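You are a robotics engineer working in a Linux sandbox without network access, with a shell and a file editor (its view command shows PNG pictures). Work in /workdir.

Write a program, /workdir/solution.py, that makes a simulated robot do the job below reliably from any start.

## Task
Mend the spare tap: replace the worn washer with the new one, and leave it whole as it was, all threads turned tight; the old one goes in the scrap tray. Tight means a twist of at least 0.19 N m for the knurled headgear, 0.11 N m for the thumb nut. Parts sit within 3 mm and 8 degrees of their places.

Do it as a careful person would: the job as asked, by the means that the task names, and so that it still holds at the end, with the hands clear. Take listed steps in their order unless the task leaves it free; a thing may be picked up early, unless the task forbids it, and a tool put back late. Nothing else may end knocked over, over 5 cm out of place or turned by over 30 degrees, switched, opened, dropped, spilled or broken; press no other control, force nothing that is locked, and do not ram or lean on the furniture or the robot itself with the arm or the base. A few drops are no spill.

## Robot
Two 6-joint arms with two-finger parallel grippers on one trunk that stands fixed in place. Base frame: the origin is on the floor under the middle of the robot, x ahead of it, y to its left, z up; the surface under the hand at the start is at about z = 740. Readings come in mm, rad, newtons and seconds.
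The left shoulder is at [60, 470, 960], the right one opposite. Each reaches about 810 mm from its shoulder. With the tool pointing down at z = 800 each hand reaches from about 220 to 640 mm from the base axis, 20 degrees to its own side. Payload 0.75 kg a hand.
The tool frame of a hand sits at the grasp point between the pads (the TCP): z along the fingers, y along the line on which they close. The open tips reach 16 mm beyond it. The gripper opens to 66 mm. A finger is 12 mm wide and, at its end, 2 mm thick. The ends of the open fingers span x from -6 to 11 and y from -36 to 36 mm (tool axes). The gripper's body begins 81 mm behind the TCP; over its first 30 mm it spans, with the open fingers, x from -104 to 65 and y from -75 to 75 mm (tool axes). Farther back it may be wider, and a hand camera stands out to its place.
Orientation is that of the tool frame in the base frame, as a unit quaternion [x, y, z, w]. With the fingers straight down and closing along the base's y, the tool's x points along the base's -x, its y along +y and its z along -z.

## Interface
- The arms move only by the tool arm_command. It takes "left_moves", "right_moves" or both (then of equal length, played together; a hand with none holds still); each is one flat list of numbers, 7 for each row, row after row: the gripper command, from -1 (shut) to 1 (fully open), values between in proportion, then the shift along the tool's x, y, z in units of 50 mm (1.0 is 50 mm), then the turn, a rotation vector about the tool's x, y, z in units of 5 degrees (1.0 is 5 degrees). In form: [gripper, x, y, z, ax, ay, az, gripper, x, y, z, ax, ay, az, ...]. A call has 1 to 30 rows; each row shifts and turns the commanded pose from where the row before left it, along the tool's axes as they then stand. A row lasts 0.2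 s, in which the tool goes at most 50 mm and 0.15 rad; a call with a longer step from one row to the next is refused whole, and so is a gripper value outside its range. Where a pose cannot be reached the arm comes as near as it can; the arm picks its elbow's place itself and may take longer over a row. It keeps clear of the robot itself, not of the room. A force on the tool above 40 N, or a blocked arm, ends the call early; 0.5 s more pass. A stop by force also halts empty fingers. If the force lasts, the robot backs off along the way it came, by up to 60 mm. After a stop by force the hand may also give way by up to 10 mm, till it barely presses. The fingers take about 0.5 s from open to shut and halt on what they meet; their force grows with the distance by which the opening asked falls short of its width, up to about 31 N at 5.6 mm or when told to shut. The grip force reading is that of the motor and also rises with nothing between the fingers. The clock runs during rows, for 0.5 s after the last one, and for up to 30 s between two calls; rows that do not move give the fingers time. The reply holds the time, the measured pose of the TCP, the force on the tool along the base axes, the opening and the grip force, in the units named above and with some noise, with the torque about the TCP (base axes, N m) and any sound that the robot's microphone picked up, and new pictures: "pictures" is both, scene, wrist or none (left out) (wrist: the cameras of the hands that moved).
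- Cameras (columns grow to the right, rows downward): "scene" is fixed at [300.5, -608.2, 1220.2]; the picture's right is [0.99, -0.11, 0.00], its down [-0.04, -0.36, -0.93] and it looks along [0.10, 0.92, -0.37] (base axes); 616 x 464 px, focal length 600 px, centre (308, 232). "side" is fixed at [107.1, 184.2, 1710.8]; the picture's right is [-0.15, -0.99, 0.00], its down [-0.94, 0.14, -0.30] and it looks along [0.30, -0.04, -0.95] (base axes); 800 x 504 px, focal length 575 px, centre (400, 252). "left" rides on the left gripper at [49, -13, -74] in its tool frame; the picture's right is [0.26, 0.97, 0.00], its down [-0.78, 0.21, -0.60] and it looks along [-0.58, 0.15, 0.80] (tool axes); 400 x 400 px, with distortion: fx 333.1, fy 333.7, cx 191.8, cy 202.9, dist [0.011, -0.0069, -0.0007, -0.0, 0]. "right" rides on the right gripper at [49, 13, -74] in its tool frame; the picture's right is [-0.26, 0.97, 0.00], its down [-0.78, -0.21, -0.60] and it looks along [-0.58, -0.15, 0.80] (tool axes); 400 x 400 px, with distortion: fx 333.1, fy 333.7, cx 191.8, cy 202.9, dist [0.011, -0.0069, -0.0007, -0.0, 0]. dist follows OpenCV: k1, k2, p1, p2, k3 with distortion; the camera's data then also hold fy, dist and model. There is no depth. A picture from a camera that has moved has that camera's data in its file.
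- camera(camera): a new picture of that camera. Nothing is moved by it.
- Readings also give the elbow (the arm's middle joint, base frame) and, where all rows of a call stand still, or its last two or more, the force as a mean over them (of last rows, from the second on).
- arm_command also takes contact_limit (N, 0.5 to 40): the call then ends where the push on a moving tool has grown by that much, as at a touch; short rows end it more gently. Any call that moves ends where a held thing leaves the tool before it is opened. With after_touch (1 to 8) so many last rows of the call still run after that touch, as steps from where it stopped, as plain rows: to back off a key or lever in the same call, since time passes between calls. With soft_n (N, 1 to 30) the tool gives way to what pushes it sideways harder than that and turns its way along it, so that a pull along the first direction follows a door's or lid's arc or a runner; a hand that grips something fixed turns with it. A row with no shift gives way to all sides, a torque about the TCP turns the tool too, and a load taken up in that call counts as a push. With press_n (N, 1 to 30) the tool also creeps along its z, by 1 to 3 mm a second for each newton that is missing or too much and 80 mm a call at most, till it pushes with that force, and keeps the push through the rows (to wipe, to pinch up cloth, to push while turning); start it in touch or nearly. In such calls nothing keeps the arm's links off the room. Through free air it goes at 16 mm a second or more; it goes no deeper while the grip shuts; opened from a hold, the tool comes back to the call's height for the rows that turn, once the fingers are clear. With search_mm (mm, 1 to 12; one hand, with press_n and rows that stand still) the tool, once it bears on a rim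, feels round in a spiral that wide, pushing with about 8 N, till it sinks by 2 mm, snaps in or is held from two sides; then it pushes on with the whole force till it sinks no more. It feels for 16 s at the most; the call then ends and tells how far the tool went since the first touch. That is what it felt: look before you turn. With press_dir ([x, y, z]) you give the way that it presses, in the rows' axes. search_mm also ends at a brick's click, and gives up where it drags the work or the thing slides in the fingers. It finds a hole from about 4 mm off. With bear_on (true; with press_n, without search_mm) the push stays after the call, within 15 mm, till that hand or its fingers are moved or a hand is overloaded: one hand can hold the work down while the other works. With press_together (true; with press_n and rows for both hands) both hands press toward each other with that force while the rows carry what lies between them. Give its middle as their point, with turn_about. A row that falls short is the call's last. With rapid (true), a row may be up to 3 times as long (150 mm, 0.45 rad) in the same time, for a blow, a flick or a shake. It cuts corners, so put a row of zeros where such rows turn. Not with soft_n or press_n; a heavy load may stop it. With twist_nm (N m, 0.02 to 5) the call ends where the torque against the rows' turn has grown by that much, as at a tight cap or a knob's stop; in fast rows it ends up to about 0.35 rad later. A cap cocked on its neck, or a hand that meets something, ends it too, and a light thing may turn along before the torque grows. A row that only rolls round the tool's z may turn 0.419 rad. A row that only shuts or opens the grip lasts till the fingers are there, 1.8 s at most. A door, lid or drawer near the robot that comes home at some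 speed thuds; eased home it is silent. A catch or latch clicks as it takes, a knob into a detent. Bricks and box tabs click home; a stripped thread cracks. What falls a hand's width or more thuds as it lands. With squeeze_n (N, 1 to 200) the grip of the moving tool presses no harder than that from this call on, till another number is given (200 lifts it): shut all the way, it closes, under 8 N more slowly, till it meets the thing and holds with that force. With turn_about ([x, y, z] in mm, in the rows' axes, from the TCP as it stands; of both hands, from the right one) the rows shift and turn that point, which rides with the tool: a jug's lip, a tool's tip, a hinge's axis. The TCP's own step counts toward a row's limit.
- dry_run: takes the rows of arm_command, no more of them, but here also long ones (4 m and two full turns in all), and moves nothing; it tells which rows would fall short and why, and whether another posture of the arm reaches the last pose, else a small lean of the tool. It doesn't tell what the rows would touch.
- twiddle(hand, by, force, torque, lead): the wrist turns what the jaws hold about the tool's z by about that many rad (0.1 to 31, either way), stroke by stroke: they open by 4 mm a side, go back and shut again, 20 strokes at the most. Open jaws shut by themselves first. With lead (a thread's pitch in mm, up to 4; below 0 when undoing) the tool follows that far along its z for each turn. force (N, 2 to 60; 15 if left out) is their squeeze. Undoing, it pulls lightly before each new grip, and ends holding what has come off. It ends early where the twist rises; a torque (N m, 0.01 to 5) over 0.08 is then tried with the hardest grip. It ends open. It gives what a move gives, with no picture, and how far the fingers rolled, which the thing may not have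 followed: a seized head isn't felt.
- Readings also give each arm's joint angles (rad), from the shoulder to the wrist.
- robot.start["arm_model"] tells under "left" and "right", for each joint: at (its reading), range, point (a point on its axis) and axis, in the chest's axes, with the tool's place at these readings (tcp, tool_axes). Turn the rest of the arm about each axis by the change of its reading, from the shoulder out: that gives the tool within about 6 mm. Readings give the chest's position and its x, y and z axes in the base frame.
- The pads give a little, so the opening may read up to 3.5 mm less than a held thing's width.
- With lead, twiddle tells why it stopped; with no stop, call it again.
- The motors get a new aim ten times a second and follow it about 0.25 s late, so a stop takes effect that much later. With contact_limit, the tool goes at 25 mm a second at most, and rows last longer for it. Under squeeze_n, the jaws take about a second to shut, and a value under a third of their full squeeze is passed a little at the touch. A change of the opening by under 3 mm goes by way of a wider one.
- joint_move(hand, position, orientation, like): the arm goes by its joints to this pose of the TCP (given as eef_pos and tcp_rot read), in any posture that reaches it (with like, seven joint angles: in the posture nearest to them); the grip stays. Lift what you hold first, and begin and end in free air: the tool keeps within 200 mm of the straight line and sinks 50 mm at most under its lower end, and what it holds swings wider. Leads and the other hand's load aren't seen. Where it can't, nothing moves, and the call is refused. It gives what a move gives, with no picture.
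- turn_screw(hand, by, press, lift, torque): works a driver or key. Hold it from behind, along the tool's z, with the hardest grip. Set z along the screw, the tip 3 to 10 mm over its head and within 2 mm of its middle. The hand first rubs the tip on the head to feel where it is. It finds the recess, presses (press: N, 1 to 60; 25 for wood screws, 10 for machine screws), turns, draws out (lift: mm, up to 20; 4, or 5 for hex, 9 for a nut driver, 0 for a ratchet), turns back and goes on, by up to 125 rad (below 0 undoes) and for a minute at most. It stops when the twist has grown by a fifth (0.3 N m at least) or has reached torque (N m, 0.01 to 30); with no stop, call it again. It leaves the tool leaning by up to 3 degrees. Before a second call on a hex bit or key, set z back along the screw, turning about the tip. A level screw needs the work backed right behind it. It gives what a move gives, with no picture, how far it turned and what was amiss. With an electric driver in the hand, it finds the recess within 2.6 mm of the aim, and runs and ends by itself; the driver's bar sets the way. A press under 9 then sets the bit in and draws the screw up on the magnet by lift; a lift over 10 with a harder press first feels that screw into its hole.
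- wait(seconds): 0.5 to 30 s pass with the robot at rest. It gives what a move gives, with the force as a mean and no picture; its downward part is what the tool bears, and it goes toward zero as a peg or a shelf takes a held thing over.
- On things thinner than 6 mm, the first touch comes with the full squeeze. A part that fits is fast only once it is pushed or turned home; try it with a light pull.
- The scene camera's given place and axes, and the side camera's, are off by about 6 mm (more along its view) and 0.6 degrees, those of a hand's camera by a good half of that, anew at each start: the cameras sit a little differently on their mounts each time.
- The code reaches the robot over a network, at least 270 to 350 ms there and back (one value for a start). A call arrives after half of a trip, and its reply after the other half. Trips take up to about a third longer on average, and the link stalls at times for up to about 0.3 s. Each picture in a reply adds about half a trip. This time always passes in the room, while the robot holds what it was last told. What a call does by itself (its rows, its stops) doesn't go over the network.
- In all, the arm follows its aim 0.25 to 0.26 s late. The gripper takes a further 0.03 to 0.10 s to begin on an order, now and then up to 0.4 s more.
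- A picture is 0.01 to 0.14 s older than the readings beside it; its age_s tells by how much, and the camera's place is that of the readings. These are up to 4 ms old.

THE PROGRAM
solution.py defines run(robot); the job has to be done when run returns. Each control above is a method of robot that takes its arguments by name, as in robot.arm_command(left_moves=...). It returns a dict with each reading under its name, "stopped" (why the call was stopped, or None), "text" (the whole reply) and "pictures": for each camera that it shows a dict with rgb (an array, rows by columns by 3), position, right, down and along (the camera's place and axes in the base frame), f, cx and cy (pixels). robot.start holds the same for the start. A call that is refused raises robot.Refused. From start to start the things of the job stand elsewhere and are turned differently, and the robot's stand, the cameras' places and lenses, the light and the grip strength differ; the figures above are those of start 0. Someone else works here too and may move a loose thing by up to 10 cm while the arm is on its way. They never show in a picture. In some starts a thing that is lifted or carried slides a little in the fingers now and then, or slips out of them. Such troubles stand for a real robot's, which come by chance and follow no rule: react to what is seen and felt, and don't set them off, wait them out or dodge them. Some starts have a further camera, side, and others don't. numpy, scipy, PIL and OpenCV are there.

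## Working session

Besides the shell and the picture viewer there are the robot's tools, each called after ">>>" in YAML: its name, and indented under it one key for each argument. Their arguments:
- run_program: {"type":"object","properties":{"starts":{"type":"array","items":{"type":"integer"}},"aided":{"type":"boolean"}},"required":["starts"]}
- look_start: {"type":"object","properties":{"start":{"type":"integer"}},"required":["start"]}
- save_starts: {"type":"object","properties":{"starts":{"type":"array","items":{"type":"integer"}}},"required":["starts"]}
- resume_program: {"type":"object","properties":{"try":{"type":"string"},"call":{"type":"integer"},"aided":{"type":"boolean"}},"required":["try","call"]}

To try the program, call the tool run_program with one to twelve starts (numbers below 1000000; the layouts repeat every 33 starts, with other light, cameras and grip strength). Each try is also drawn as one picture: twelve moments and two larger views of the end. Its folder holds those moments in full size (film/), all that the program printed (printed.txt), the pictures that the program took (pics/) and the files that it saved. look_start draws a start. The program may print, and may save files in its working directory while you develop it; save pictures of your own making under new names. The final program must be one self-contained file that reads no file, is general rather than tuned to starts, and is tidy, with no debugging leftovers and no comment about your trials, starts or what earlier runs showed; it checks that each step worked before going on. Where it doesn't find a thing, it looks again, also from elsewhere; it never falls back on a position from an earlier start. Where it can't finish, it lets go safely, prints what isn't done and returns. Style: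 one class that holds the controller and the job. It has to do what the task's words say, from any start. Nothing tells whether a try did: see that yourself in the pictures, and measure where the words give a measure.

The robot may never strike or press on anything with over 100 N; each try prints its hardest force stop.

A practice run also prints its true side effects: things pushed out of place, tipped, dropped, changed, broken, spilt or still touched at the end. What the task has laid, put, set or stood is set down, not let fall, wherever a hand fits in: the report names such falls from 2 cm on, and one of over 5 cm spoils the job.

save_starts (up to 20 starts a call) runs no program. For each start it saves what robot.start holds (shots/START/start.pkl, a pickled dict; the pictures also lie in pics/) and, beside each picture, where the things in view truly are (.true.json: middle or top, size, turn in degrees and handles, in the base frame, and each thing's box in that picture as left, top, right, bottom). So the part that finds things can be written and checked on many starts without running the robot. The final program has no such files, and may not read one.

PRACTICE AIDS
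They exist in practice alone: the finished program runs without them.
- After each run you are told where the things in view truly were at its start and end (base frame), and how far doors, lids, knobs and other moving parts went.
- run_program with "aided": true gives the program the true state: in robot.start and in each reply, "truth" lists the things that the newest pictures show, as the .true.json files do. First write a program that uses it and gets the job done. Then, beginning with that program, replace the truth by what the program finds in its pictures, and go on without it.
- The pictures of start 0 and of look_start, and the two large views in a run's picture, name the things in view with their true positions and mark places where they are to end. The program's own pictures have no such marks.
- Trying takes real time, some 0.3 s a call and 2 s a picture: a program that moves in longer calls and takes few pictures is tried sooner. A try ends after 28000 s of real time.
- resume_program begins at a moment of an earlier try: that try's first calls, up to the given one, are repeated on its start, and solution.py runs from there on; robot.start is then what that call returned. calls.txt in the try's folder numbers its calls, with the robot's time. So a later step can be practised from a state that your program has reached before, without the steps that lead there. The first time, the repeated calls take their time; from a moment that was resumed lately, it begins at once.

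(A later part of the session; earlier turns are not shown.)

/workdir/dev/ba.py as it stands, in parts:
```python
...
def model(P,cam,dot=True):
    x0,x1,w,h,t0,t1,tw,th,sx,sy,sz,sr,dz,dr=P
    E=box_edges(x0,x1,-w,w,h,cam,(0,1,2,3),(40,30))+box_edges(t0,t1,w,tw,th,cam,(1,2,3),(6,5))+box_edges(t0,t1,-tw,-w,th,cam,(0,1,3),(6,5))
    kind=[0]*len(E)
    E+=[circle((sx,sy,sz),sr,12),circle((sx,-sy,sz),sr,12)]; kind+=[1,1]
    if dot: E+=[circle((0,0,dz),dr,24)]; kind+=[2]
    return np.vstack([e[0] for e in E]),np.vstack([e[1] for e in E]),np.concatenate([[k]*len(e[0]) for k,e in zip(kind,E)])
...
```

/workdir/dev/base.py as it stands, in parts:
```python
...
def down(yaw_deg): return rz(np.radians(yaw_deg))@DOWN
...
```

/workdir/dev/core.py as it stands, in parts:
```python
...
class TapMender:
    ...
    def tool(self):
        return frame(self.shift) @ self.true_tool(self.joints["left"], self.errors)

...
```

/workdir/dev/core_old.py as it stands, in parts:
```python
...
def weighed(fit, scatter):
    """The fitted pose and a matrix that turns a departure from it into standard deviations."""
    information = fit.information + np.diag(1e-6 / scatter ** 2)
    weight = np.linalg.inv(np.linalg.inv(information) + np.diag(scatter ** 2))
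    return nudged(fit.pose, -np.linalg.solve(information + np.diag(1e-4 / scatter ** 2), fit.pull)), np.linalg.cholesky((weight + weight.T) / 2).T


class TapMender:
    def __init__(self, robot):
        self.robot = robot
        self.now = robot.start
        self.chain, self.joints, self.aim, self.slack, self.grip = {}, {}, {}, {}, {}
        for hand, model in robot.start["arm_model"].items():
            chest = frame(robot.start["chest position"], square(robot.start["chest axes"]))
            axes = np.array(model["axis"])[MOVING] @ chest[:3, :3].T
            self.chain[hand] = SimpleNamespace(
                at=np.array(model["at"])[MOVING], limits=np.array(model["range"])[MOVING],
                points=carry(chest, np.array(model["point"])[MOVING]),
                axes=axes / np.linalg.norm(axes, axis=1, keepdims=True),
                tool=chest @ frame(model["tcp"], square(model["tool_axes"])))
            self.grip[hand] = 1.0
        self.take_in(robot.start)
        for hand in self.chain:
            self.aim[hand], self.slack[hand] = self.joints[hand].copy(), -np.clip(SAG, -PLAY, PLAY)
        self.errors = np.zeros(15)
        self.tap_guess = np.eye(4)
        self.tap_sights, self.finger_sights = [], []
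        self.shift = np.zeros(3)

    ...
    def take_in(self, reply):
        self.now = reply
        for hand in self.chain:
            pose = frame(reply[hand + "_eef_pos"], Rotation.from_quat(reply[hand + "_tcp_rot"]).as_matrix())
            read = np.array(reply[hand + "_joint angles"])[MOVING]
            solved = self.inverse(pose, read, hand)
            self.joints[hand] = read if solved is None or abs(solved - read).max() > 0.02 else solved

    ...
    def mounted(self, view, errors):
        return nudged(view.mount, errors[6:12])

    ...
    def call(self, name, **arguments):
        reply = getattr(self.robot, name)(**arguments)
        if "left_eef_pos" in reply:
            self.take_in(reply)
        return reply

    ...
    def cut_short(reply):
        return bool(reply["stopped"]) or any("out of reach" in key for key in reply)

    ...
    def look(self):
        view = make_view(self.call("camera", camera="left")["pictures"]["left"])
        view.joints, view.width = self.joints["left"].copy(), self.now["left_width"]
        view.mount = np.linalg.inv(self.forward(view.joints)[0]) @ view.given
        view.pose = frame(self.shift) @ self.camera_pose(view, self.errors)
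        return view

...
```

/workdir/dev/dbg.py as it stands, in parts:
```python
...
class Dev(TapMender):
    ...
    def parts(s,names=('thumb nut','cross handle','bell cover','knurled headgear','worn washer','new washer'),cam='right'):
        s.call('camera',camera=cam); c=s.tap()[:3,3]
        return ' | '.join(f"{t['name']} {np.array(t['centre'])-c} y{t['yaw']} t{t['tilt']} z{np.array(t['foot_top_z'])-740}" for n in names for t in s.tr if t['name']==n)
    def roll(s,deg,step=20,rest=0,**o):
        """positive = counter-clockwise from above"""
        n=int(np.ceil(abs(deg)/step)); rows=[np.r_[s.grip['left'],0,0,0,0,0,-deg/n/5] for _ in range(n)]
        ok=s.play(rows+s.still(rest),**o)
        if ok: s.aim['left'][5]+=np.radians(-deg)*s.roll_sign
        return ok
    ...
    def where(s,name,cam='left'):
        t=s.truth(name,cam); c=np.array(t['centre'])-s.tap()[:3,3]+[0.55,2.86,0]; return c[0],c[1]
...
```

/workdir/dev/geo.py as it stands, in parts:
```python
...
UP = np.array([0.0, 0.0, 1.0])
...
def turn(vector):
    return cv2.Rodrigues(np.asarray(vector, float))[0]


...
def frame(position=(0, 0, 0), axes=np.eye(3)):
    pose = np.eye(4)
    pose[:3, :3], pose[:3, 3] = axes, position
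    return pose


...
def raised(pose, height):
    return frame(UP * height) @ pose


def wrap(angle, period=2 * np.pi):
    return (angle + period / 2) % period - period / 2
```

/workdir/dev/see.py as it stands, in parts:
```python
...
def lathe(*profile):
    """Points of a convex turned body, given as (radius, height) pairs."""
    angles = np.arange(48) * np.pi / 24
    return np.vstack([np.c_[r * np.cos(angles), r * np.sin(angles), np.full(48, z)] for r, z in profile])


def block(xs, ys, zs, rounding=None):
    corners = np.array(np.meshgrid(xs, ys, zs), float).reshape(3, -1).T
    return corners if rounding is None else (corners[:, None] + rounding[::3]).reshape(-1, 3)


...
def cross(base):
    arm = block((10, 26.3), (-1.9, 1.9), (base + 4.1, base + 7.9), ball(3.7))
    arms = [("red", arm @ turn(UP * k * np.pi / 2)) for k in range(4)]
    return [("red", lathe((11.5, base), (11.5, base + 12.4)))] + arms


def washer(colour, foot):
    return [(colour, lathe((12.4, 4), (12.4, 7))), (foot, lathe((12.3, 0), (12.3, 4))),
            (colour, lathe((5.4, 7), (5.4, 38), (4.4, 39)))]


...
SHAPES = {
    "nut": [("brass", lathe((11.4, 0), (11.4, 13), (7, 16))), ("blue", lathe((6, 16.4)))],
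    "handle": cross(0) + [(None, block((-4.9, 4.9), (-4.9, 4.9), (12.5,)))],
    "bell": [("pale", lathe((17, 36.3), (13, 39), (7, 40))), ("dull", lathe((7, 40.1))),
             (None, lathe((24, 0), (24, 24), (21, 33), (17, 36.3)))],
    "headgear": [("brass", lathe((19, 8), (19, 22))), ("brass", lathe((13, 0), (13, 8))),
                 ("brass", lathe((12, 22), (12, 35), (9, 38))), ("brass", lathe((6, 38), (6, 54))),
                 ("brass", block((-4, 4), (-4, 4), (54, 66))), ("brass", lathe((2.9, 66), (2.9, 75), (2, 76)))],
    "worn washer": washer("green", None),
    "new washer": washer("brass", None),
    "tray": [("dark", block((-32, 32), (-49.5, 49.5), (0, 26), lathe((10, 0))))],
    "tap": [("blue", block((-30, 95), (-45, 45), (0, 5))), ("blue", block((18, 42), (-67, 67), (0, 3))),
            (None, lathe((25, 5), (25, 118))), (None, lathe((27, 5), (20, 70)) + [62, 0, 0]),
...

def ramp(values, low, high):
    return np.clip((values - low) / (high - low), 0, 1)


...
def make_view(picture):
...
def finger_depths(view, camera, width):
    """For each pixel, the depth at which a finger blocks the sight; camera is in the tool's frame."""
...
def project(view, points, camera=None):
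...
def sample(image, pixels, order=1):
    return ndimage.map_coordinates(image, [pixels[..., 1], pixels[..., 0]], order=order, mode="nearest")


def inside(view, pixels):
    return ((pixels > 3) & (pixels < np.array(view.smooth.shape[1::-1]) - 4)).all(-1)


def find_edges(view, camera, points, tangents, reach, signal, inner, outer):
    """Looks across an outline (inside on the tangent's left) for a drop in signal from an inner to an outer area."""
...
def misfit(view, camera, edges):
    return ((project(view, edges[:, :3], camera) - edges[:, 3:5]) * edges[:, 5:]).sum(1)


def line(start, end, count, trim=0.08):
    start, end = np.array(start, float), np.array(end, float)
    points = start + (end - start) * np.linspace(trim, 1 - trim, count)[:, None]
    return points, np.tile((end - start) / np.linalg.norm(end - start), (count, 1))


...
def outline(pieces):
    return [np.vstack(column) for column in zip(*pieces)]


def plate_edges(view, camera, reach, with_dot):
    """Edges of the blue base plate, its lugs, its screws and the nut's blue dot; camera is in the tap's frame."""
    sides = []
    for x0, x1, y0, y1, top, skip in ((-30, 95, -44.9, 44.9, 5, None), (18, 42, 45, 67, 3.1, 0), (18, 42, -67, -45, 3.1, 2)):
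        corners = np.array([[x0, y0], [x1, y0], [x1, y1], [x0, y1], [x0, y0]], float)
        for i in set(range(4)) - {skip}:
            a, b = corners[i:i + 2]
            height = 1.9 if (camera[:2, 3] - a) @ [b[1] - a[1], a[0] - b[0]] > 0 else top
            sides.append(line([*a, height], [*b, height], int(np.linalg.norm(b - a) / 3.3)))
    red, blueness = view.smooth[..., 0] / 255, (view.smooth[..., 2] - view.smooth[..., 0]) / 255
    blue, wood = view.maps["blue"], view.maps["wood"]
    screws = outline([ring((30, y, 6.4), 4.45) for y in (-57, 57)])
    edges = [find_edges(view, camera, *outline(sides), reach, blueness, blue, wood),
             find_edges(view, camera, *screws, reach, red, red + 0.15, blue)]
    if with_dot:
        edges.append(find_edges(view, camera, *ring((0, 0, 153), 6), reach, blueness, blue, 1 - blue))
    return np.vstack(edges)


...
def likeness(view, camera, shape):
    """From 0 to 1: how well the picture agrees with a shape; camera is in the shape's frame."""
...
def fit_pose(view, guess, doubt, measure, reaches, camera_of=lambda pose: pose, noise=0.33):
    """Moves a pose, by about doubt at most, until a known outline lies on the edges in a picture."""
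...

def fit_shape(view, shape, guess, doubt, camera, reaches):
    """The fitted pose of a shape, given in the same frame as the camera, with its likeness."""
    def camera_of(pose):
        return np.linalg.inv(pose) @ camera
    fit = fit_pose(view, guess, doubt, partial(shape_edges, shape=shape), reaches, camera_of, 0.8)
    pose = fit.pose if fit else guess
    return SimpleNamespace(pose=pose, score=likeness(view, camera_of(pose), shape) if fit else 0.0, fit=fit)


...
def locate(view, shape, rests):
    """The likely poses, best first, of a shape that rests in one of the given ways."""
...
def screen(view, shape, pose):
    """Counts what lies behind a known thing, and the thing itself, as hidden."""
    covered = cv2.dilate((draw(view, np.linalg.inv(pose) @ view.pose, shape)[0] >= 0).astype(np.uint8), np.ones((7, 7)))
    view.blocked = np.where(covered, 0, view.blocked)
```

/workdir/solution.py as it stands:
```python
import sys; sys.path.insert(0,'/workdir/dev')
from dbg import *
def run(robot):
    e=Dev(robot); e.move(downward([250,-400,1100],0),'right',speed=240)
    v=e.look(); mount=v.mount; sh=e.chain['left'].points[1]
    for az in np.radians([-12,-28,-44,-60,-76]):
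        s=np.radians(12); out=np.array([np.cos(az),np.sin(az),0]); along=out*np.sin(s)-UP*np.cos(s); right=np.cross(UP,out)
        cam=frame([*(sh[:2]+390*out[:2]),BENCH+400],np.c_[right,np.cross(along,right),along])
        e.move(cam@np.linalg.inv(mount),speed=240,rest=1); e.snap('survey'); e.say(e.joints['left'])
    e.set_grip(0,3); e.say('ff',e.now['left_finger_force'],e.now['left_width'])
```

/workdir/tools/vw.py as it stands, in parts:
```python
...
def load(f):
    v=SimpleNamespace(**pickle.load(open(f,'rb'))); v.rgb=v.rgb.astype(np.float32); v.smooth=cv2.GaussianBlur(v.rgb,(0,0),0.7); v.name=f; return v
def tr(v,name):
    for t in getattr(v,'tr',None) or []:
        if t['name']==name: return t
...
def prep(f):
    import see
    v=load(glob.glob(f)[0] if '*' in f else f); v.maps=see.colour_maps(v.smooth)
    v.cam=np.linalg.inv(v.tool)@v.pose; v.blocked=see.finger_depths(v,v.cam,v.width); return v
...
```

View /workdir/tmp/a.png

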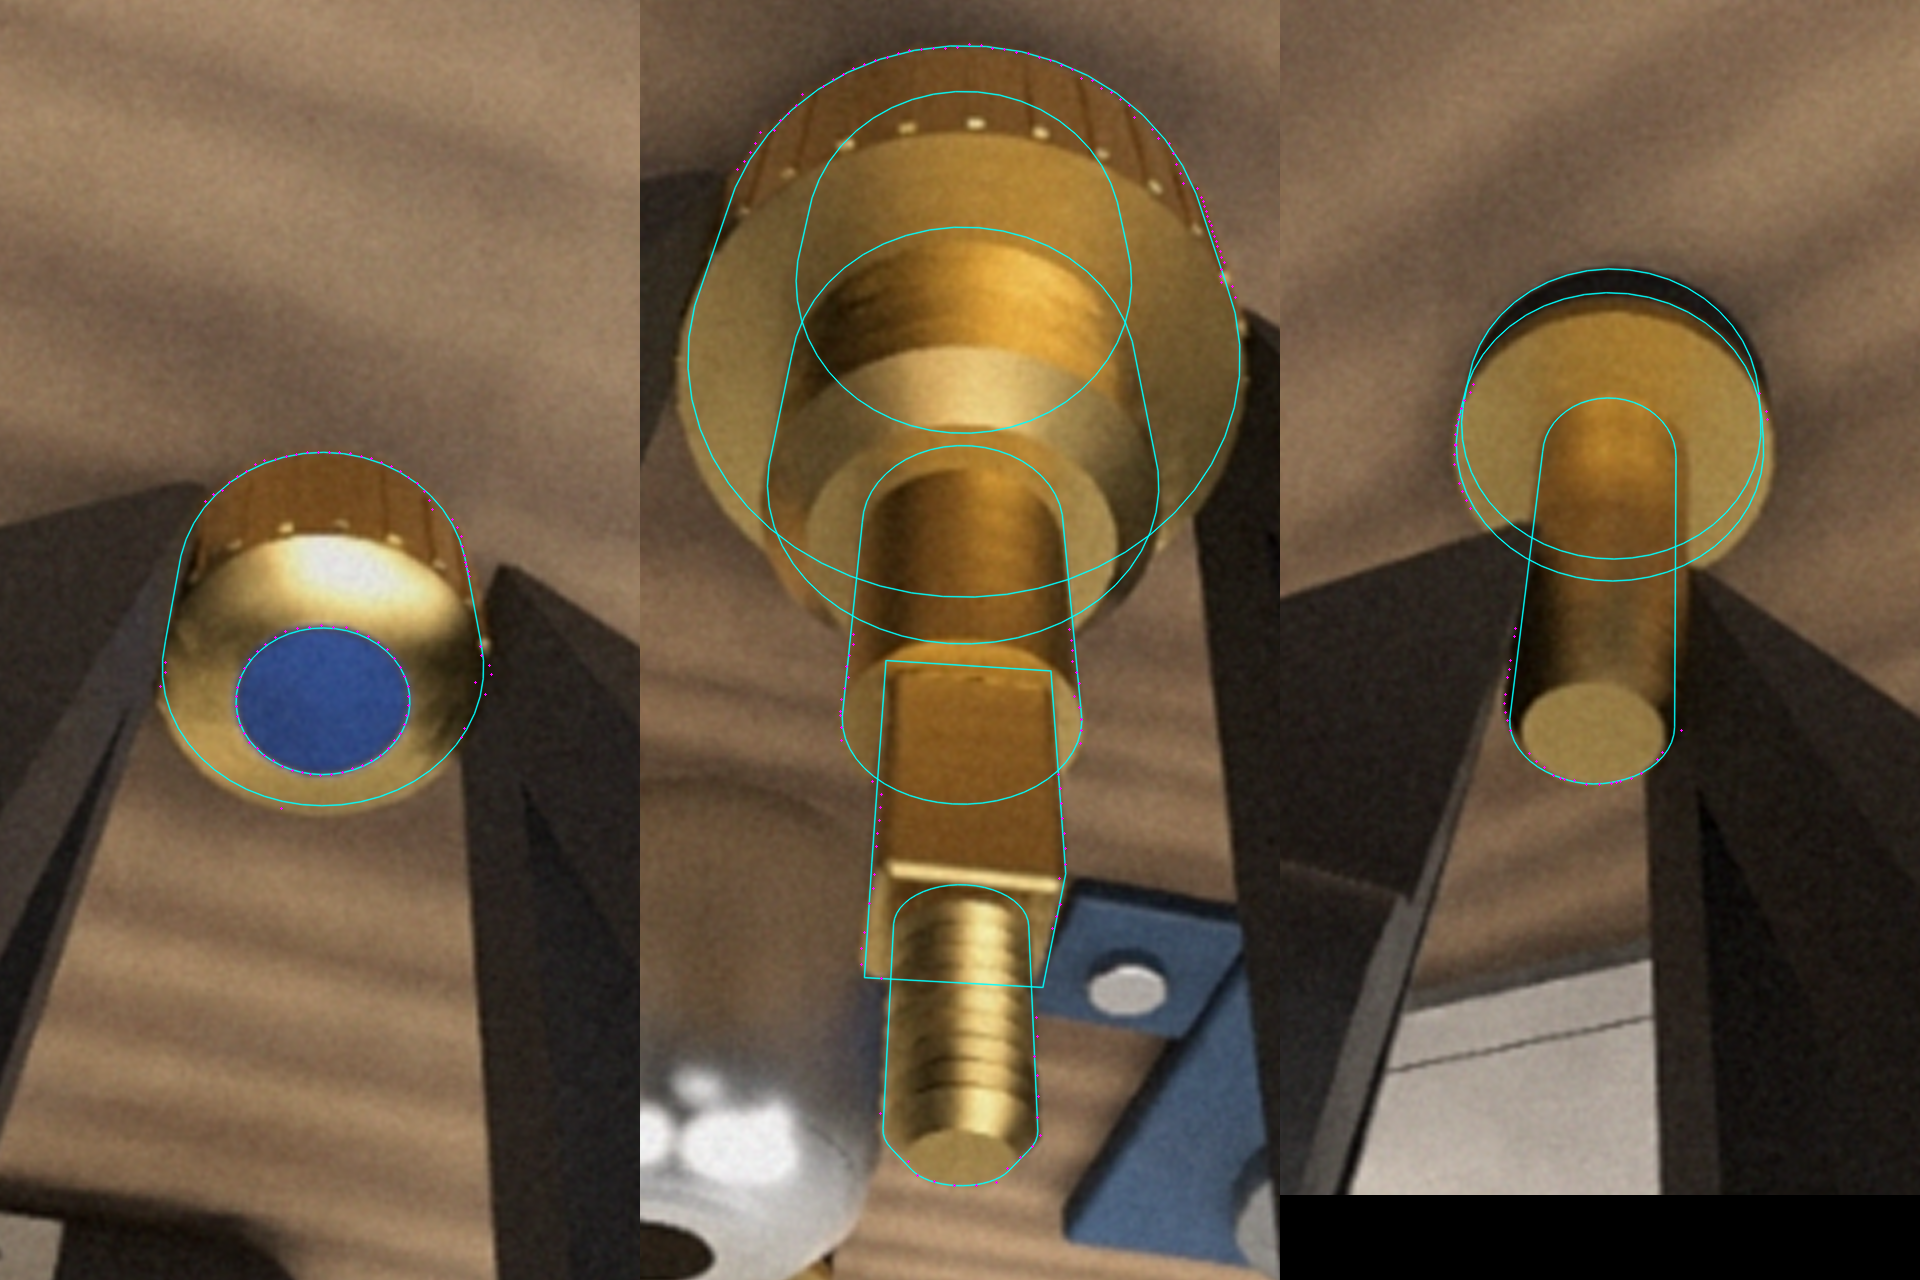

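```bash
cd /workdir && python3 - <<'E'
s=open('dev/see.py').read()
s=s.replace("lathe((12.4, 4), (12.4, 7))), (foot, lathe((12.3, 0), (12.3, 4)))","lathe((12.6, 6), (12.6, 8))), (foot, lathe((12.5, 0), (12.5, 6)))").replace("lathe((5.4, 7), (5.4, 38), (4.4, 39))","lathe((5.6, 8), (5.6, 38), (4.6, 39))")
s=s.replace('lathe((11.4, 0), (11.4, 13), (7, 16))), ("blue", lathe((6, 16.4)))','lathe((11.4, 0), (11.4, 14), (7, 16))), ("blue", lathe((6.05, 16.5)))')
s=s.replace("lathe((19, 8), (19, 22))","lathe((19.2, 8), (19.2, 22))")
s+='''

def square_scores(view, camera, angles):
    """How well the edges of the spindle's square show at each turn; camera is in the headgear's frame."""
    scores, light = [], np.log(view.smooth.sum(-1) + 30)
    for angle in angles:
        corners = np.array([[4, 4, 0], [-4, 4, 0], [-4, -4, 0], [4, -4, 0]]) @ turn(-UP * angle)
        facing = [(camera[:3, 3] - (a + b) / 2) @ (a + b) > 0 for a, b in zip(corners, np.roll(corners, -1, 0))]
        pieces = []
        for i, (a, b) in enumerate(zip(corners, np.roll(corners, -1, 0))):
            pieces += [line(a + UP * z, b + UP * z, 10, 0.1) for z in (54, 65.7) if facing[i]]
            pieces += [line(a + UP * 54, a + UP * 66, 10, 0.1)] * int(facing[i] or facing[i - 1])
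        points, tangents = outline(pieces)
        pixels = project(view, points, camera)
        along = project(view, points + 0.1 * tangents, camera) - pixels
        normals = along[:, ::-1] * [-1, 1] / np.linalg.norm(along, axis=1, keepdims=True)
        track = sample(light, pixels[:, None] + normals[:, None] * np.arange(-3, 3.1, 0.5)[:, None])
        steps = np.clip(track[:, 3:] - track[:, :-3], -0.25, 0.25).reshape(len(pieces), 10, -1)
        lengths = np.linalg.norm(along, axis=1).reshape(-1, 10).mean(1)
        scores.append(np.average(abs(steps.mean(1)).max(1), weights=lengths))
    return np.array(scores)
'''
open('dev/see.py','w').write(s)
E
python3 tmp/inhand.py | sed 's/np.float64//g; s/np.int64//g; s/array//g' | cut -c1-14,52-
cat > tmp/b.py <<'E'
import sys,time; sys.path.insert(0,'/workdir/tools')
from vw import *
from see import *
A=np.radians(np.arange(0,90,1.5))
for f in ('016*/v042*','016*/v044*','016*/v045*','017*/v052*','017*/v054*','017*/v055*','017*/v056*','022*/v079*','022*/v080*','017*/v058*','018*/v062*','018*/v064*','020*/v075*','020*/v076*'):
    v=prep('runs/'+f+'left.pkl'); T=tr(v,'knurled headgear')
    if not T: print(f,'no truth'); T=dict(yaw=-90 if f[:3]=='016' else 16,foot_top_z=[810])
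    P=raised(v.tap,70)
    if T['foot_top_z'][0]!=810:
        g=frame([0,0,28],np.diag([-1.,1,-1])); P=v.tool@fit_shape(v,SHAPES['headgear'],g,np.r_[3,0.5,3,0.02,0.03,1e-5],v.cam,(14,8,4,2)).pose
    sc=square_scores(v,np.linalg.inv(P)@v.pose,A); y=np.degrees(A[sc.argmax()]+np.arctan2(P[1,0],P[0,0]))
    print(f,'err',wrap(y-T['yaw'],90).round(1),sc.max().round(3),np.median(sc).round(3),'second',sc[abs(wrap(A-A[sc.argmax()],np.pi/2))>0.2].max().round(3))
E
python3 tmp/b.py; grep -n "twist" runs/024_start1/solution.py | cut -c1-200; grep -c . runs/024_start1/log.txt;  tail -22 runs/024_start1/log.txt | cut -c1-170
```

```text
012*/v*grip* n)) hand [ 0.66  0.27 19.71] [0.1 0.1 0. ] tap [  0.24  -0.17 136.96] [-0.1  0. ] true (([-0., -0.]), 137.0, 0)
014*/v*lift* n)) hand [ 0.39 -0.11 20.56] [-0.5 -0.2  0. ] tap [ -1.11   2.18 156.73] [ 1.3 -1.1] true (([-1.,  2.]), 155.0, 1)
015*/v027* nut hand [-0.46 -0.4  21.57] [-0.4  0.1  0. ] tap [  1.68  -1.33 191.94] [-0.3  0. ] true (([ 2., -1.]), 191.0, 0)
015*/v029* nut hand [-0.07 -0.11 21.14] [-0.3 -0.8  0. ] tap [-68.33 201.49   0.51] [-0.8 -0.4] true (([-68., 202.]), 0.0, 0)
024*/v083* nuthand [ 1.68 -0.25 18.42] [-0.2 -0.8 -0. ] tap [-68.13 202.99   0.86] [-0.7 -0.6] true (([-68., 203.]), 0.0, 0)
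015*/v035* han22)) hand [ 2.74 -0.52 13.34] [0.9 1.5 0.3] tap [ -0.17  -0.37 125.15] [ 1.4 -0.3] true (([-0., -0.]), 124.0, 1)
015*/v037* han5)) hand [ 2.66 -0.74 12.92] [1.8 1.7 0.7] tap [ -0.85  -0.12 160.17] [ 2.5 -0.3] true (([-0., -0.]), 158.0, 1)
016*/v039* han28)) hand [ 2.83 -0.05 13.7 ] [0.6 1.7 0.3] tap [ -2.84   1.86 198.23] [ 1.8 -0.8] true (([-3.,  2.]), 197.0, 1)
016*/v040* han21)) hand [ 2.59 -0.24 13.82] [0.9 1.8 0.4] tap [-61.75 124.09   2.54] [ 2.3 -1.2] true (([-61., 124.]), 1.0, 2)
022*/v081* han2)) hand [ 3.02 -0.59 16.9 ] [1.3 1.  0.7] tap [-61.08 125.78   0.62] [1.9 0.1] true (([-61., 126.]), 0.0, 1)
016*/v046* bel hand [-0.5  -0.04 29.08] [ 0.  -2.2 -0. ] tap [ 1.62  0.97 78.17] [-2.  -0.1] true (([-1.,  1.]), 78.0, 0)
016*/v048* beland [ 1.36 -0.24 28.71] [-0.4  0.2  0. ] tap [  0.04   0.97 167.54] [ 0.5 -0.6] true (([-0.,  1.]), 167.0, 0)
017*/v050* beland [ 1.24  0.07 29.19] [0.1 0.1 0. ] tap [  36.86 -108.04   -0.05] [0.1 0.1] true (([  37., -108.]), 0.0, 0)
017*/v056* hea0)) hand [-3.28  0.55 27.76] [-0.5 -3.3 -4.8] tap [-2.98  0.24 71.18] [ 3.3 -0.3] true (([-0., -0.]), 70.0, 0)
017*/v058* hea07)) hand [ 5.68 -0.01 26.86] [ 0.5  0.7 11.4] tap [-2.29  2.61 83.2 ] [ 0.4 -0.8] true (([-2.,  3.]), 80.0, 0)
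018*/v062* hea0.01)) hand [ 1.95  0.41 27.11] [ -0.6  -0.8 -10. ] tap [ -2.29  -1.15 176.78] [-0.6 -0.1] true (([-2., -1.]), 175.0, 0)
018*/v064* hea.07)) hand [ 0.76 -0.04 28.52] [ -0.5  -1.3 -10.1] tap [ -55.41 -100.8     0.86] [-1.4 -0.2] true (([ -56., -100.]), 0.0, 0)
020*/v075* hea0.02)) hand [-0.6  -0.35 25.66] [ -0.3  -2.  -13.3] tap [-54.99 -99.34   1.34] [-2.1 -0.4] true (([-55., -99.]), 0.0, 0)
020*/v076* hea03)) hand [-0.83  0.34 25.  ] [ -0.8  -2.9 -11.2] tap [ -1.35   2.49 103.24] [ 2.  -3.1] true (([-0.,  2.]), 101.0, 1)
019*/v071* wor-0.05)) hand [ 2.24 -1.01 39.56] [ 0.2 -0.9  0. ] tap [-0.26 -0.42 99.63] [-0.8  0.2] true (([-0., -0.]), 99.0, 1)
020*/v071* new0.02)) hand [ 9.66  0.02 37.62] [-0.5 -1.7  0. ] tap [117.53 -88.56   1.16] [-1.3  0.7] true (([117., -88.]), 1.0, 0)
020*/v072* new-0.08)) hand [ 9.87  0.15 37.43] [-0.3 -1.6 -0. ] tap [  1.3   -1.89 124.16] [-2.3  2.5] true (([-0., -1.]), 123.0, 2)
016*/v042* err 2.0 0.149 0.1 second 0.111
016*/v044* err 2.0 0.135 0.065 second 0.09
016*/v045* err 0.5 0.165 0.058 second 0.092
017*/v052* err 0.5 0.131 0.056 second 0.092
017*/v054* err 0.5 0.202 0.08 second 0.153
017*/v055* err 0.5 0.159 0.056 second 0.091
017*/v056* err 0.5 0.166 0.056 second 0.1
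022*/v079* err 2.0 0.129 0.057 second 0.084
022*/v080* err 2.0 0.174 0.099 second 0.129
017*/v058* err -8.0 0.139 0.099 second 0.129
018*/v062* err 5.7 0.177 0.075 second 0.128
018*/v064* err 4.2 0.119 0.071 second 0.094
020*/v075* err 1.7 0.107 0.065 second 0.09
020*/v076* err 1.9 0.119 0.049 second 0.098
14:    e.roll(-300,twist_nm=0.1,press_n=4); e.lose_aim(); e.say(e.st()); P()
17:        ok=e.roll(-300,twist_nm=0.1); e.say(ok,e.st()); P()
92
[708 1143s] MARK nsnug 708
[709 1145s] tcp [  0.72  -0.28 155.26] lean [ 0.08 -0.31] yaw 157.9 F [1.91, -1.97, 0.01] M [0.23, 0.04, 0.06] w 21.8 ff 33.0
[710 1145s]      thumb nut [ -0.55  -2.86 145.  ] y-124.0 t0 z[137. 153.] | knurled headgear [ -0.55  -2.86 108.  ] y18.0 t0 z[ 70. 146.]
[711 1147s] tcp [  0.72  -0.27 155.36] lean [-0.08 -0.27] yaw 154.9 F [-2.3, 3.05, 0.45] M [-0.13, -0.14, 0.13] w 21.8 ff 32.9
[712 1147s]      thumb nut [ -0.55  -2.86 145.  ] y-127.0 t0 z[137. 153.] | knurled headgear [ -0.55  -2.86 108.  ] y18.0 t0 z[ 70. 146.]
[713 1149s] tcp [  0.73  -0.28 155.27] lean [ 0.03 -0.17] yaw 151.9 F [1.87, -2.4, -0.26] M [0.27, -0.05, 0.09] w 21.8 ff 33.2
[714 1149s]      thumb nut [ -0.55  -2.86 145.  ] y-130.0 t0 z[137. 153.] | knurled headgear [ -0.55  -2.86 108.  ] y18.0 t0 z[ 70. 146.]
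[715 1151s] tcp [  0.73  -0.38 155.27] lean [ 0.11 -0.19] yaw 149.1 F [1.05, -1.47, -0.22] M [0.25, -0.04, 0.1] w 21.8 ff 32.8
[716 1151s]      thumb nut [ -0.55  -2.86 145.  ] y-133.0 t0 z[137. 153.] | knurled headgear [ -0.55  -2.86 108.  ] y18.0 t0 z[ 70. 146.]
[717 1153s] tcp [  0.63  -0.38 155.27] lean [ 0.07 -0.17] yaw 146.2 F [-3.21, 3.39, -0.34] M [-0.12, -0.18, 0.13] w 21.8 ff 32.7
[718 1153s]      thumb nut [ -0.55  -2.86 145.  ] y-136.0 t0 z[137. 153.] | knurled headgear [ -0.55  -2.86 108.  ] y18.0 t0 z[ 70. 146.]
[719 1155s] tcp [  0.72  -0.38 155.26] lean [ 0.1 -0.3] yaw 143.1 F [1.02, -2.33, -0.26] M [0.25, -0.08, 0.13] w 21.8 ff 32.6
[720 1155s]      thumb nut [ -0.55  -2.86 145.  ] y-139.0 t0 z[137. 153.] | knurled headgear [ -0.55  -2.86 108.  ] y18.0 t0 z[ 70. 146.]
[721 1157s] tcp [  0.52  -0.37 155.26] lean [-0.04 -0.25] yaw 140.2 F [-2.82, 3.12, 0.2] M [-0.15, -0.11, 0.09] w 21.8 ff 32.8
[722 1157s]      thumb nut [ -0.55  -2.86 145.  ] y-142.0 t0 z[137. 153.] | knurled headgear [ -0.55  -2.86 108.  ] y18.0 t0 z[ 70. 146.]
[723 1159s] tcp [  0.63  -0.48 155.27] lean [ 0.07 -0.17] yaw 137.1 F [-0.73, 0.99, -0.34] M [-0.06, -0.16, 0.09] w 21.8 ff 33.0
[724 1159s]      thumb nut [ -0.55  -2.86 145.  ] y-145.0 t0 z[137. 153.] | knurled headgear [ -0.55  -2.86 108.  ] y18.0 t0 z[ 70. 146.]
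[725 1161s] tcp [  0.54  -0.58 155.28] lean [ 0.2 -0.1] yaw 135.5 F [-1.28, 1.45, 0.34] M [-0.23, 0.09, 0.14] w 21.8 ff 33.2
[726 1161s]      thumb nut [ -0.55  -2.86 145.  ] y-147.0 t0 z[137. 153.] | knurled headgear [ -0.55  -2.86 108.  ] y18.0 t0 z[ 70. 146.]
[727 1163s] tcp [  0.45  -0.59 155.3 ] lean [0.3  0.11] yaw 135.1 F [-2.4, 3.67, -0.07] M [-0.23, 0.18, 0.13] w 21.8 ff 33.2
[728 1163s]      thumb nut [ -0.55  -2.86 145.  ] y-147.0 t0 z[137. 153.] | knurled headgear [ -0.55  -2.86 108.  ] y18.0 t0 z[ 70. 146.]
[728 1163s] MARK over 728
```

```bash
cd /workdir && python3 - <<'E'
import pickle,numpy as np
np.set_printoptions(precision=1,suppress=True,linewidth=200)
L=pickle.load(open('runs/026_start1/L.pkl','rb'))
for i,(t,a,q,f) in enumerate(L):
    if i<6 or 18<i<52 or 54<i<68 or i>92: print(i,t,(a-q)*1000, 'dq',((q-L[i-1][2])*1000)[:3])
E
grep -n "stopped" -A3 runs/024_start1/log.txt | cut -c1-200 | head -20
```

```text
0 down2 [  1.1 -12.3  11.9   6.3  -6.1  -1. ] dq [ -22.   -16.3 -122.2]
1 down2 [  0.9 -10.4  12.6   6.1  -5.9  -1.2] dq [ 0.2 -1.1  4.7]
2 down2 [ 1.8 -9.5  8.5  4.8 -4.2 -0.2] dq [-0.8 -0.   9.4]
3 down2 [ 0.9 -7.8 11.   6.2 -6.8 -1.4] dq [ 0.9 -0.8  2.9]
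4 down2 [ 0.9 -7.  10.3  6.  -4.2 -1.3] dq [-0.   0.2  5.9]
5 down2 [ 1.1 -6.1 12.8  6.  -7.5 -1.3] dq [-0.1  0.2  2.8]
19 down2 [ 1.9  4.7 11.4  4.  -7.2 -2.5] dq [-1.2  0.6  3.5]
20 down2 [ 1.3  4.6 11.6  5.3 -5.8 -1.5] dq [0.6 1.7 4.1]
21 down2 [ 1.2  4.8 13.   5.4 -7.4 -1.7] dq [0.1 1.4 2.9]
22 down2 [ 1.3  6.2 10.2  5.4 -5.9 -1.5] dq [-0.2  0.3  7.1]
23 down2 [ 0.9  4.4 13.4  5.4 -7.3 -2. ] dq [0.4 3.6 0.9]
24 roll [ 1.6  4.7  8.8  4.7 -4.1 12.1] dq [-0.7 -0.3  4.6]
25 roll [  1.3   3.5  10.5   8.8  -8.9 -10.8] dq [ 0.3  1.2 -1.7]
26 roll [ 1.4  3.4  7.7  6.3 -3.   5.6] dq [-0.1  0.1  2.8]
27 roll [  0.8   1.8   7.6   7.3  -3.  -10.7] dq [0.6 1.6 0.2]
28 roll [ 1.1  0.8  5.9  6.8 -9.9  9. ] dq [-0.3  1.   1.7]
29 roll [ 2.   0.3  5.5  5.8 -0.9 -7.2] dq [-0.9  0.5  0.4]
30 roll [ 1.6  0.7  4.2  5.  -1.1  6.2] dq [ 0.4 -0.4  1.3]
31 roll [ 1.3 -0.3  5.4  6.1 -3.1 -9.9] dq [ 0.3  1.  -1.2]
32 roll [ 0.5 -0.6  5.6  5.2 -4.   7. ] dq [ 0.8  0.3 -0.2]
33 roll [  0.3  -1.3   6.4   6.3  -5.8 -12.9] dq [ 0.2  0.7 -0.8]
34 roll [ 0.8 -0.8  5.7  5.3 -6.6  5.2] dq [-0.5 -0.5  0.7]
35 roll [  1.7  -2.    6.9   5.  -10.   -4.9] dq [-1.   1.2 -1.3]
36 roll [ 2.2 -1.   5.   6.8 -7.1  4.3] dq [-0.5 -1.   1.9]
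37 roll [  1.2  -1.    5.2   9.   -1.9 -10.7] dq [ 1.  -0.1 -0.2]
38 roll [ 1.5  0.4  2.7  6.5 -0.6  5.7] dq [-0.3 -1.3  2.5]
39 roll [  1.7  -1.1   4.7   6.3  -4.3 -11.5] dq [-0.2  1.5 -2. ]
40 up3 [  0.4  -3.3  -2.4   8.1  -2.  -11.1] dq [ 1.3 -0.4  0.9]
41 up3 [ 1.3 -6.9 -0.1  7.1 -7.9 -8. ] dq [-0.9  1.1 -8.6]
42 up3 [ 1.2 -8.4 -3.2  7.3 -6.1 -8. ] dq [ 0.1 -1.  -3.3]
43 up3 [  1.6 -10.4  -3.5   5.9  -5.3  -7.1] dq [-0.4 -0.4 -6.3]
44 up3 [  1.7 -13.1  -4.3   6.   -4.6  -7. ] dq [-0.1  0.4 -5.8]
45 up3 [  1.  -14.6  -7.4   7.5  -1.3  -7.9] dq [ 0.7 -0.7 -3.7]
46 up3 [  0.7 -17.8  -8.8   7.9  -2.3  -8.2] dq [ 0.3  1.1 -5.5]
47 up3 [  1.3 -17.8  -5.8   6.2  -1.2  -7.2] dq [ -0.6  -2.  -10.1]
48 up3 [  1.2 -19.7  -8.3   6.5  -2.5  -5.3] dq [ 0.1 -0.1 -4.7]
49 up3 [  0.4 -22.4  -4.1   8.   -5.3  -6.4] dq [  0.8   0.8 -11.5]
50 up3 [  1.1 -21.8  -5.4   6.5  -3.3  -5.3] dq [-0.7 -2.4 -6.1]
51 up3 [  0.3 -20.7  -8.1   8.   -3.   -6.3] dq [ 0.8 -2.8 -4.9]
55 up3 [  1.1 -20.3  -5.6   6.4  -4.6  -2.7] dq [-0.5 -4.6 -4. ]
56 down6 [  0.7 -17.4  12.9   6.7  -7.6  -5.9] dq [ 0.4 -0.5 -2.1]
57 down6 [  0.1 -13.9  13.3   8.1 -10.   -6.4] dq [ 0.6 -0.7 15.5]
58 down6 [ 1.1 -9.5 10.5  6.4 -7.4 -5.3] dq [-0.9 -1.3 18.2]
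59 down6 [ 0.4 -6.4 12.5  7.6 -8.1 -6.4] dq [ 0.7  0.5 12.8]
60 down6 [ 0.4 -1.6 11.1  7.4 -8.7 -6.5] dq [-0.1 -0.9 15.7]
61 down6 [ 1.4  1.2  7.4  5.9 -6.5 -5.3] dq [-1.   1.4 17.6]
62 down6 [ -0.3   6.5   5.8   8.6  -4.4 -10.1] dq [ 1.7 -0.7 14.9]
63 down6 [ 0.4 11.4  2.9  8.4 -3.5 -9.5] dq [-0.7  0.  15.8]
64 still [ 0.1  9.5  4.9  8.6 -6.5 -9.9] dq [ 0.3  1.9 -2. ]
65 still [ -0.1   9.1   3.1   8.6  -4.3 -10. ] dq [0.2 0.4 1.8]
66 still [-0.1  9.4  1.9  8.5 -3.4 -7.6] dq [ 0.  -0.3  1.2]
67 still [-0.2  7.8  3.6  8.7 -6.2 -7.8] dq [ 0.1  1.6 -1.6]
93 j0 [ 3.8 -0.6  3.2  7.6 -3.  -3.6] dq [3.3 0.2 0.1]
94 j0 [ 3.8 -1.   3.1  7.6 -2.5 -3.6] dq [2.  0.4 0. ]
95 j0 [ 4.3 -0.5  2.8  7.6 -2.6 -3.1] dq [ 1.4 -0.4  0.4]
96 j0 [ 3.3 -0.8  3.2  7.8 -5.5 -3.9] dq [ 3.1  0.2 -0.4]
97 j0 [ 3.1 -1.   2.9  7.8 -5.  -4.1] dq [2.2 0.2 0.3]
3:[604 941s]   ! arm_command {'stopped': 'stopped in row 3 (left hand): it sank and bears again, or is held from two sides; the commanded pose is now the measured one', 'the left tool went since the f
4-[604 941s] press 8 {'search_mm': 4} tcp [  3.5   -1.68 142.22] lean [-0.77  0.78] yaw -27.5 F [-3.75, 4.99, 9.31] M [-0.06, -0.05, 0.03] w 28.6 ff 32.7
5-[606 944s] go 200 -27 0 0 None tcp [ -1.14   0.68 195.86] lean [-0.34  0.46] yaw -27.6 F [0.5, 0.8, -4.5] M [0.0, -0.05, -0.08] w 49.6 ff 0.0
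6-[608 948s] go 200 0 -68 202 None tcp [-66.65 200.59 205.27] lean [ 1.04 -1.01] yaw -0.5 F [5.7, -3.4, 0.0] M [0.05, 0.02, -0.11] w 49.6 ff 0.1
--
28:[641 1014s]   ! arm_command {'stopped': 'stopped in row 3 (left hand): it sank and bears again, or is held from two sides; the commanded pose is now the measured one', 'the left tool went since the
29-[641 1014s] press 6 {'search_mm': 4} tcp [  3.29  -9.03 159.32] lean [ 0.86 -1.31] yaw 99.0 F [0.19, -2.8, 7.47] M [0.11, 0.05, -0.05] w 21.8 ff 32.8
30-[642 1014s]      thumb nut [  2.45  -9.86 150.  ] y51.0 t35 z[135. 166.] | knurled headgear [ -0.55  -2.86 108.  ] y18.0 t0 z[ 70. 146.]
31-[643 1016s] go 178 100 0 0 None tcp [ -1.54  -0.34 173.19] lean [-0.16  0.44] yaw 99.6 F [-0.9, 0.7, -5.6] M [-0.08, 0.01, -0.04] w 21.8 ff 32.7
```

```bash
cd /workdir && cat > dev/geo.py <<'E'
"""Mends the spare tap: strips it, swaps the washer and builds it up again, with the left hand and its camera.

Lengths are in mm and angles in rad. Poses are 4 x 4 matrices, in the base frame unless said otherwise.
"""
from functools import partial
from types import SimpleNamespace

import cv2
import numpy as np
from scipy import ndimage
from scipy.optimize import least_squares
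from scipy.spatial.transform import Rotation

BENCH = 740.0
UP = np.array([0.0, 0.0, 1.0])
OPEN = 66.0
FINGERTIP = 16.0
STROKE = np.radians(300)

MOVING = [0, 1, 3, 4, 5, 6]  # the readings of the six joints that move
FINE = [1, 3, 4, 5]  # shoulder and wrist: enough for small corrections, and free of the elbow's stick-slip
SAG = np.array([0, -7, 2.5, 8, -4, -3]) / 1000  # the middle of the band within which a joint trails its aim
STICK = np.array([4, 13, 8.5, 1, 1, 4]) / 1000  # half that band for a joint at rest
SLIDE = np.array([3.5, 10, 6, 1, 1, 4]) / 1000  # and for one that moves


def part(seat, hold, ahead, width, opening, gates, thread=None):
    """seat: height of its foot on the tap; hold, ahead: where the TCP stands above and behind its foot;
    width, opening: of the fingers on it and around it; gates: the heights at which it has to find a hole."""
    return SimpleNamespace(seat=seat, hold=hold, ahead=ahead, width=width, opening=opening, gates=gates, thread=thread)


PARTS = {
    "nut": part(136.5, 20, 0.5, 21.8, 36, [145.5], SimpleNamespace(pitch=1, length=6.5, tight=0.11)),
    "handle": part(124, 18, 3, 30.6, 50, [146, 136]),
    "bell": part(78, 29, 2, 47.3, 66, [106, 92]),
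    "headgear": part(70, 28, 0.5, 37.2, 52, [97, 78], SimpleNamespace(pitch=2, length=6, tight=0.19)),
    "worn washer": part(58, 41, 2.5, 10.5, 30, [78]),
    "new washer": part(58, 41, 2.5, 10.5, 30, [78]),
}


class Setback(Exception):
    """A step did not work."""


# ---- geometry

def turn(vector):
    return cv2.Rodrigues(np.asarray(vector, float))[0]


def turn_of(matrix):
    return Rotation.from_matrix(matrix).as_rotvec()


def frame(position=(0, 0, 0), axes=np.eye(3)):
    pose = np.eye(4)
    pose[:3, :3], pose[:3, 3] = axes, position
    return pose


def carry(pose, points):
    return np.asarray(points, float) @ pose[:3, :3].T + pose[:3, 3]


def nudged(pose, step):
    return frame(pose[:3, 3] + step[:3], turn(step[3:]) @ pose[:3, :3])


def gap(pose, other):
    return np.r_[pose[:3, 3] - other[:3, 3], turn_of(pose[:3, :3] @ other[:3, :3].T)]


def square(axes):
    u, _, vt = np.linalg.svd(np.array(axes, float).T)
    return u @ vt


def upright(position, yaw=0.0):
    return frame(position, turn(UP * yaw))


def downward(position, yaw):
    return upright(position, yaw) @ np.diag([-1.0, 1.0, -1.0, 1.0])


def yaw_of(pose):
    return np.arctan2(-pose[0, 1], pose[1, 1])


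def raised(pose, height):
    return frame(UP * height) @ pose


def at_height(pose, height):
    return raised(pose, BENCH + height - pose[2, 3])


def apart(point, other):
    return np.linalg.norm((point - other)[..., :2], axis=-1)


def wrap(angle, period=2 * np.pi):
    return (angle + period / 2) % period - period / 2
E
cat > dev/job.py <<'E'
from see import *


def hand_points(opening):
    """Points on the underside of the open fingers, the gripper's body and its camera, in the tool's frame."""
    fingers = [block((-2 - 0.34 * back, 9 + 0.24 * back), np.outer((-1, 1), (opening / 2, opening / 2 + 3 + 0.42 * back)).ravel(),
                     (FINGERTIP - back,)) for back in range(0, 91, 10)]
    body = block(np.linspace(-104, 65, 12), np.linspace(-75, 75, 11), (-81,))
    return np.vstack(fingers + [body, block((40, 60, 80), (-35, -13, 10), (-68,))])


class TapMender:
    def __init__(self, robot):
        self.robot = robot
        self.arms = {side: self.read_arm(side, model) for side, model in robot.start["arm_model"].items()}
        self.arm = self.arms["left"]
        self.take_in(robot.start)
        for arm in self.arms.values():
            arm.aim = arm.joints.copy()
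        self.tap_guess = np.eye(4)
        self.tap_sights, self.finger_sights, self.survey = [], [], []
        self.mounted = ["worn washer", "headgear", "bell", "handle", "nut"]
        self.places = {}
        self.held, self.in_hand = None, None
        self.handle_yaw = 0.0
        self.cells = block(np.arange(100, 800, 5.0), np.arange(-400, 550, 5.0), (BENCH,)).reshape(190, 140, 3)

    # ---- kinematics

    def read_arm(self, side, model):
        chest = frame(self.robot.start["chest position"], square(self.robot.start["chest axes"]))
        axes = np.array(model["axis"])[MOVING] @ chest[:3, :3].T
        return SimpleNamespace(
            side=side, at=np.array(model["at"])[MOVING], limits=np.array(model["range"])[MOVING],
            points=carry(chest, np.array(model["point"])[MOVING]), axes=axes / np.linalg.norm(axes, axis=1, keepdims=True),
            tool=chest @ frame(model["tcp"], square(model["tool_axes"])), grip=1.0, sag=SAG.copy(), errors=np.zeros(15))

    def forward(self, joints, arm=None):
        """The tool's pose and Jacobian at these joint angles."""
        arm = arm or self.arm
        pose, axes, points = np.eye(4), [], []
        for axis, point, angle in zip(arm.axes, arm.points, joints - arm.at):
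            axes.append(pose[:3, :3] @ axis)
            points.append(carry(pose, point))
            spin = turn(axis * angle)
            pose = pose @ frame(point - spin @ point, spin)
        pose = pose @ arm.tool
        return pose, np.vstack([np.cross(axes, pose[:3, 3] - points).T, np.transpose(axes)])

    def inverse(self, pose, seed, arm=None):
        joints = np.array(seed, float)
        for _ in range(50):
            reached, jacobian = self.forward(joints, arm)
            step = np.linalg.lstsq(jacobian, gap(pose, reached), rcond=None)[0]
            joints += step * min(1, 0.3 / (abs(step).max() + 1e-12))
            if abs(step).max() < 1e-6:
                joints[5] = wrap(joints[5])
                return joints
        return None

    def true_tool(self, joints, errors):
        """errors: five joint offsets, the bench's height, the camera's mount (six), the tap's x, y and yaw."""
        return raised(self.forward(joints + np.r_[0, errors[:5]])[0], errors[5])

    def tool(self):
        return self.true_tool(self.arm.joints, self.arm.errors)

    def tap(self, errors=None):
        errors = self.arm.errors if errors is None else errors
        return nudged(self.tap_guess, np.r_[errors[12:14], 0, 0, 0, errors[14]])

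    def on_axis(self, height):
        return self.tap()[:3, 3] + UP * height

    def bearing(self, point):
        return np.arctan2(*(point - self.arm.points[1])[1::-1])

    def joints_for(self, pose):
        """The joint readings that put the tool at a pose, or None if it is out of reach."""
        arm = self.arm
        offsets, bearing = np.r_[0, arm.errors[:5]], self.bearing(pose[:3, 3])
        seed = np.r_[-bearing, 0.5, 1.3, 0, 1.3, wrap(yaw_of(pose) - bearing)]
        joints = self.inverse(raised(pose, -arm.errors[5]), seed)
        if joints is None or (joints - offsets < arm.limits[:, 0] + 0.03).any() or (joints - offsets > arm.limits[:, 1] - 0.03).any():
            return None
        return joints - offsets

    # ---- motion

    def call(self, name, **arguments):
        reply = getattr(self.robot, name)(**arguments)
        if "left_eef_pos" in reply:
            self.take_in(reply)
        return reply

    def take_in(self, reply):
        self.now = reply
        for side, arm in self.arms.items():
            pose = frame(reply[side + "_eef_pos"], Rotation.from_quat(reply[side + "_tcp_rot"]).as_matrix())
            read = np.array(reply[side + "_joint angles"])[MOVING]
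            solved = self.inverse(pose, read, arm)
            arm.joints = read if solved is None or abs(solved - read).max() > 0.02 else solved
            arm.width, arm.torque = reply[side + "_width"], reply[side + "_torque"][2]

    def rows_to(self, aim, speed=240):
        """Rows that lead the commanded pose along a straight line to that of these joint angles."""
        start = self.arm.aim
        first, last = self.forward(start)[0], self.forward(aim)[0]
        way = last[:3, 3] - first[:3, 3]
        count = int(np.ceil(max(np.linalg.norm(way) / (speed * 0.2), abs(aim - start).sum() / 0.14, 1e-6)))
        rows, here = [], first
        for share in np.arange(1, count + 1) / count:
            there = frame(first[:3, 3] + way * share, self.forward(start + (aim - start) * share)[0][:3, :3])
            step = np.linalg.inv(here) @ there
            rows.append(np.r_[self.arm.grip, step[:3, 3] / 50, np.degrees(turn_of(step[:3, :3])) / 5])
            here = there
        self.arm.aim = aim
        return rows

    def still(self, count):
        return [np.r_[self.arm.grip, np.zeros(6)]] * count

    def play(self, rows, **options):
        """Runs rows; False if they were cut short."""
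        arm = self.arm
        for first in range(0, len(rows), 30):
            reply = self.call("arm_command", **{arm.side + "_moves": np.ravel(rows[first:first + 30]).tolist()}, **options)
            cut = bool(reply["stopped"]) or any("out of reach" in key for key in reply)
            if cut:
                arm.aim = arm.joints + arm.sag
            if self.held and arm.width < 0.5 * PARTS[self.held].width:
                raise Setback(f"the {self.held} slipped from the fingers")
            if cut:
                return False
        return True

    def drive(self, joints, speed=240, free=True):
        """Pushes each joint through its friction to its goal and then takes the push off, so that it stays there."""
        arm = self.arm
        change, lag = joints - arm.joints, arm.aim - arm.joints
        arm.sag = np.clip(arm.sag, lag - STICK, lag + STICK)
        far = abs(change) > 0.02
        push = np.where(far, SLIDE, STICK) * np.clip(change / 0.001, -1, 1)
        rows = self.rows_to(arm.joints + arm.sag + push) + self.rows_to(joints + arm.sag + push, speed)
        if not self.play(rows + self.still(2) + self.rows_to(joints + arm.sag)):
            return False
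        if free:
            arm.sag[:3] += (0.4 * np.clip(joints - arm.joints, -0.01, 0.01) * far)[:3]
        return True

    def move(self, pose, speed=240, free=True):
        joints = self.joints_for(pose)
        if joints is None:
            raise Setback("a place is out of reach")
        if not self.drive(joints, speed, free):
            raise Setback("the arm was stopped on its way")

    def miss(self, pose):
        """How far the foot of what is held (or else the fingertips) is from where a tool pose wants it."""
        point = frame(self.in_hand[:3, 3] if self.held else UP * 10)
        return gap(pose @ point, self.tool() @ point)

    def trim(self, pose):
        """Makes a small move with the shoulder and the wrist alone, at the price of a slight lean."""
        miss, tool = self.miss(pose), self.tool()
        lever = tool[:3, :3] @ (self.in_hand[:3, 3] if self.held else UP * 10)
        jacobian = self.forward(self.arm.joints + np.r_[0, self.arm.errors[:5]])[1]
        jacobian[:3] += np.cross(jacobian[3:].T, lever).T
        change = np.zeros(6)
        change[FINE] = np.linalg.solve(jacobian[[0, 1, 2, 5]][:, FINE], miss[[0, 1, 2, 5]] * [1, 1, abs(miss[2]) > 0.8, 1])
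        if not self.drive(self.arm.joints + change, 30, free=False):
            raise Setback("the arm was stopped on its way")

    def settle(self, pose, across=0.4, along=1.3, tries=7):
        for _ in range(tries):
            miss = self.miss(pose)
            if np.linalg.norm(miss[:3]) > 8.5 or np.hypot(*miss[3:5]) > 0.022:
                self.move(pose, 100)
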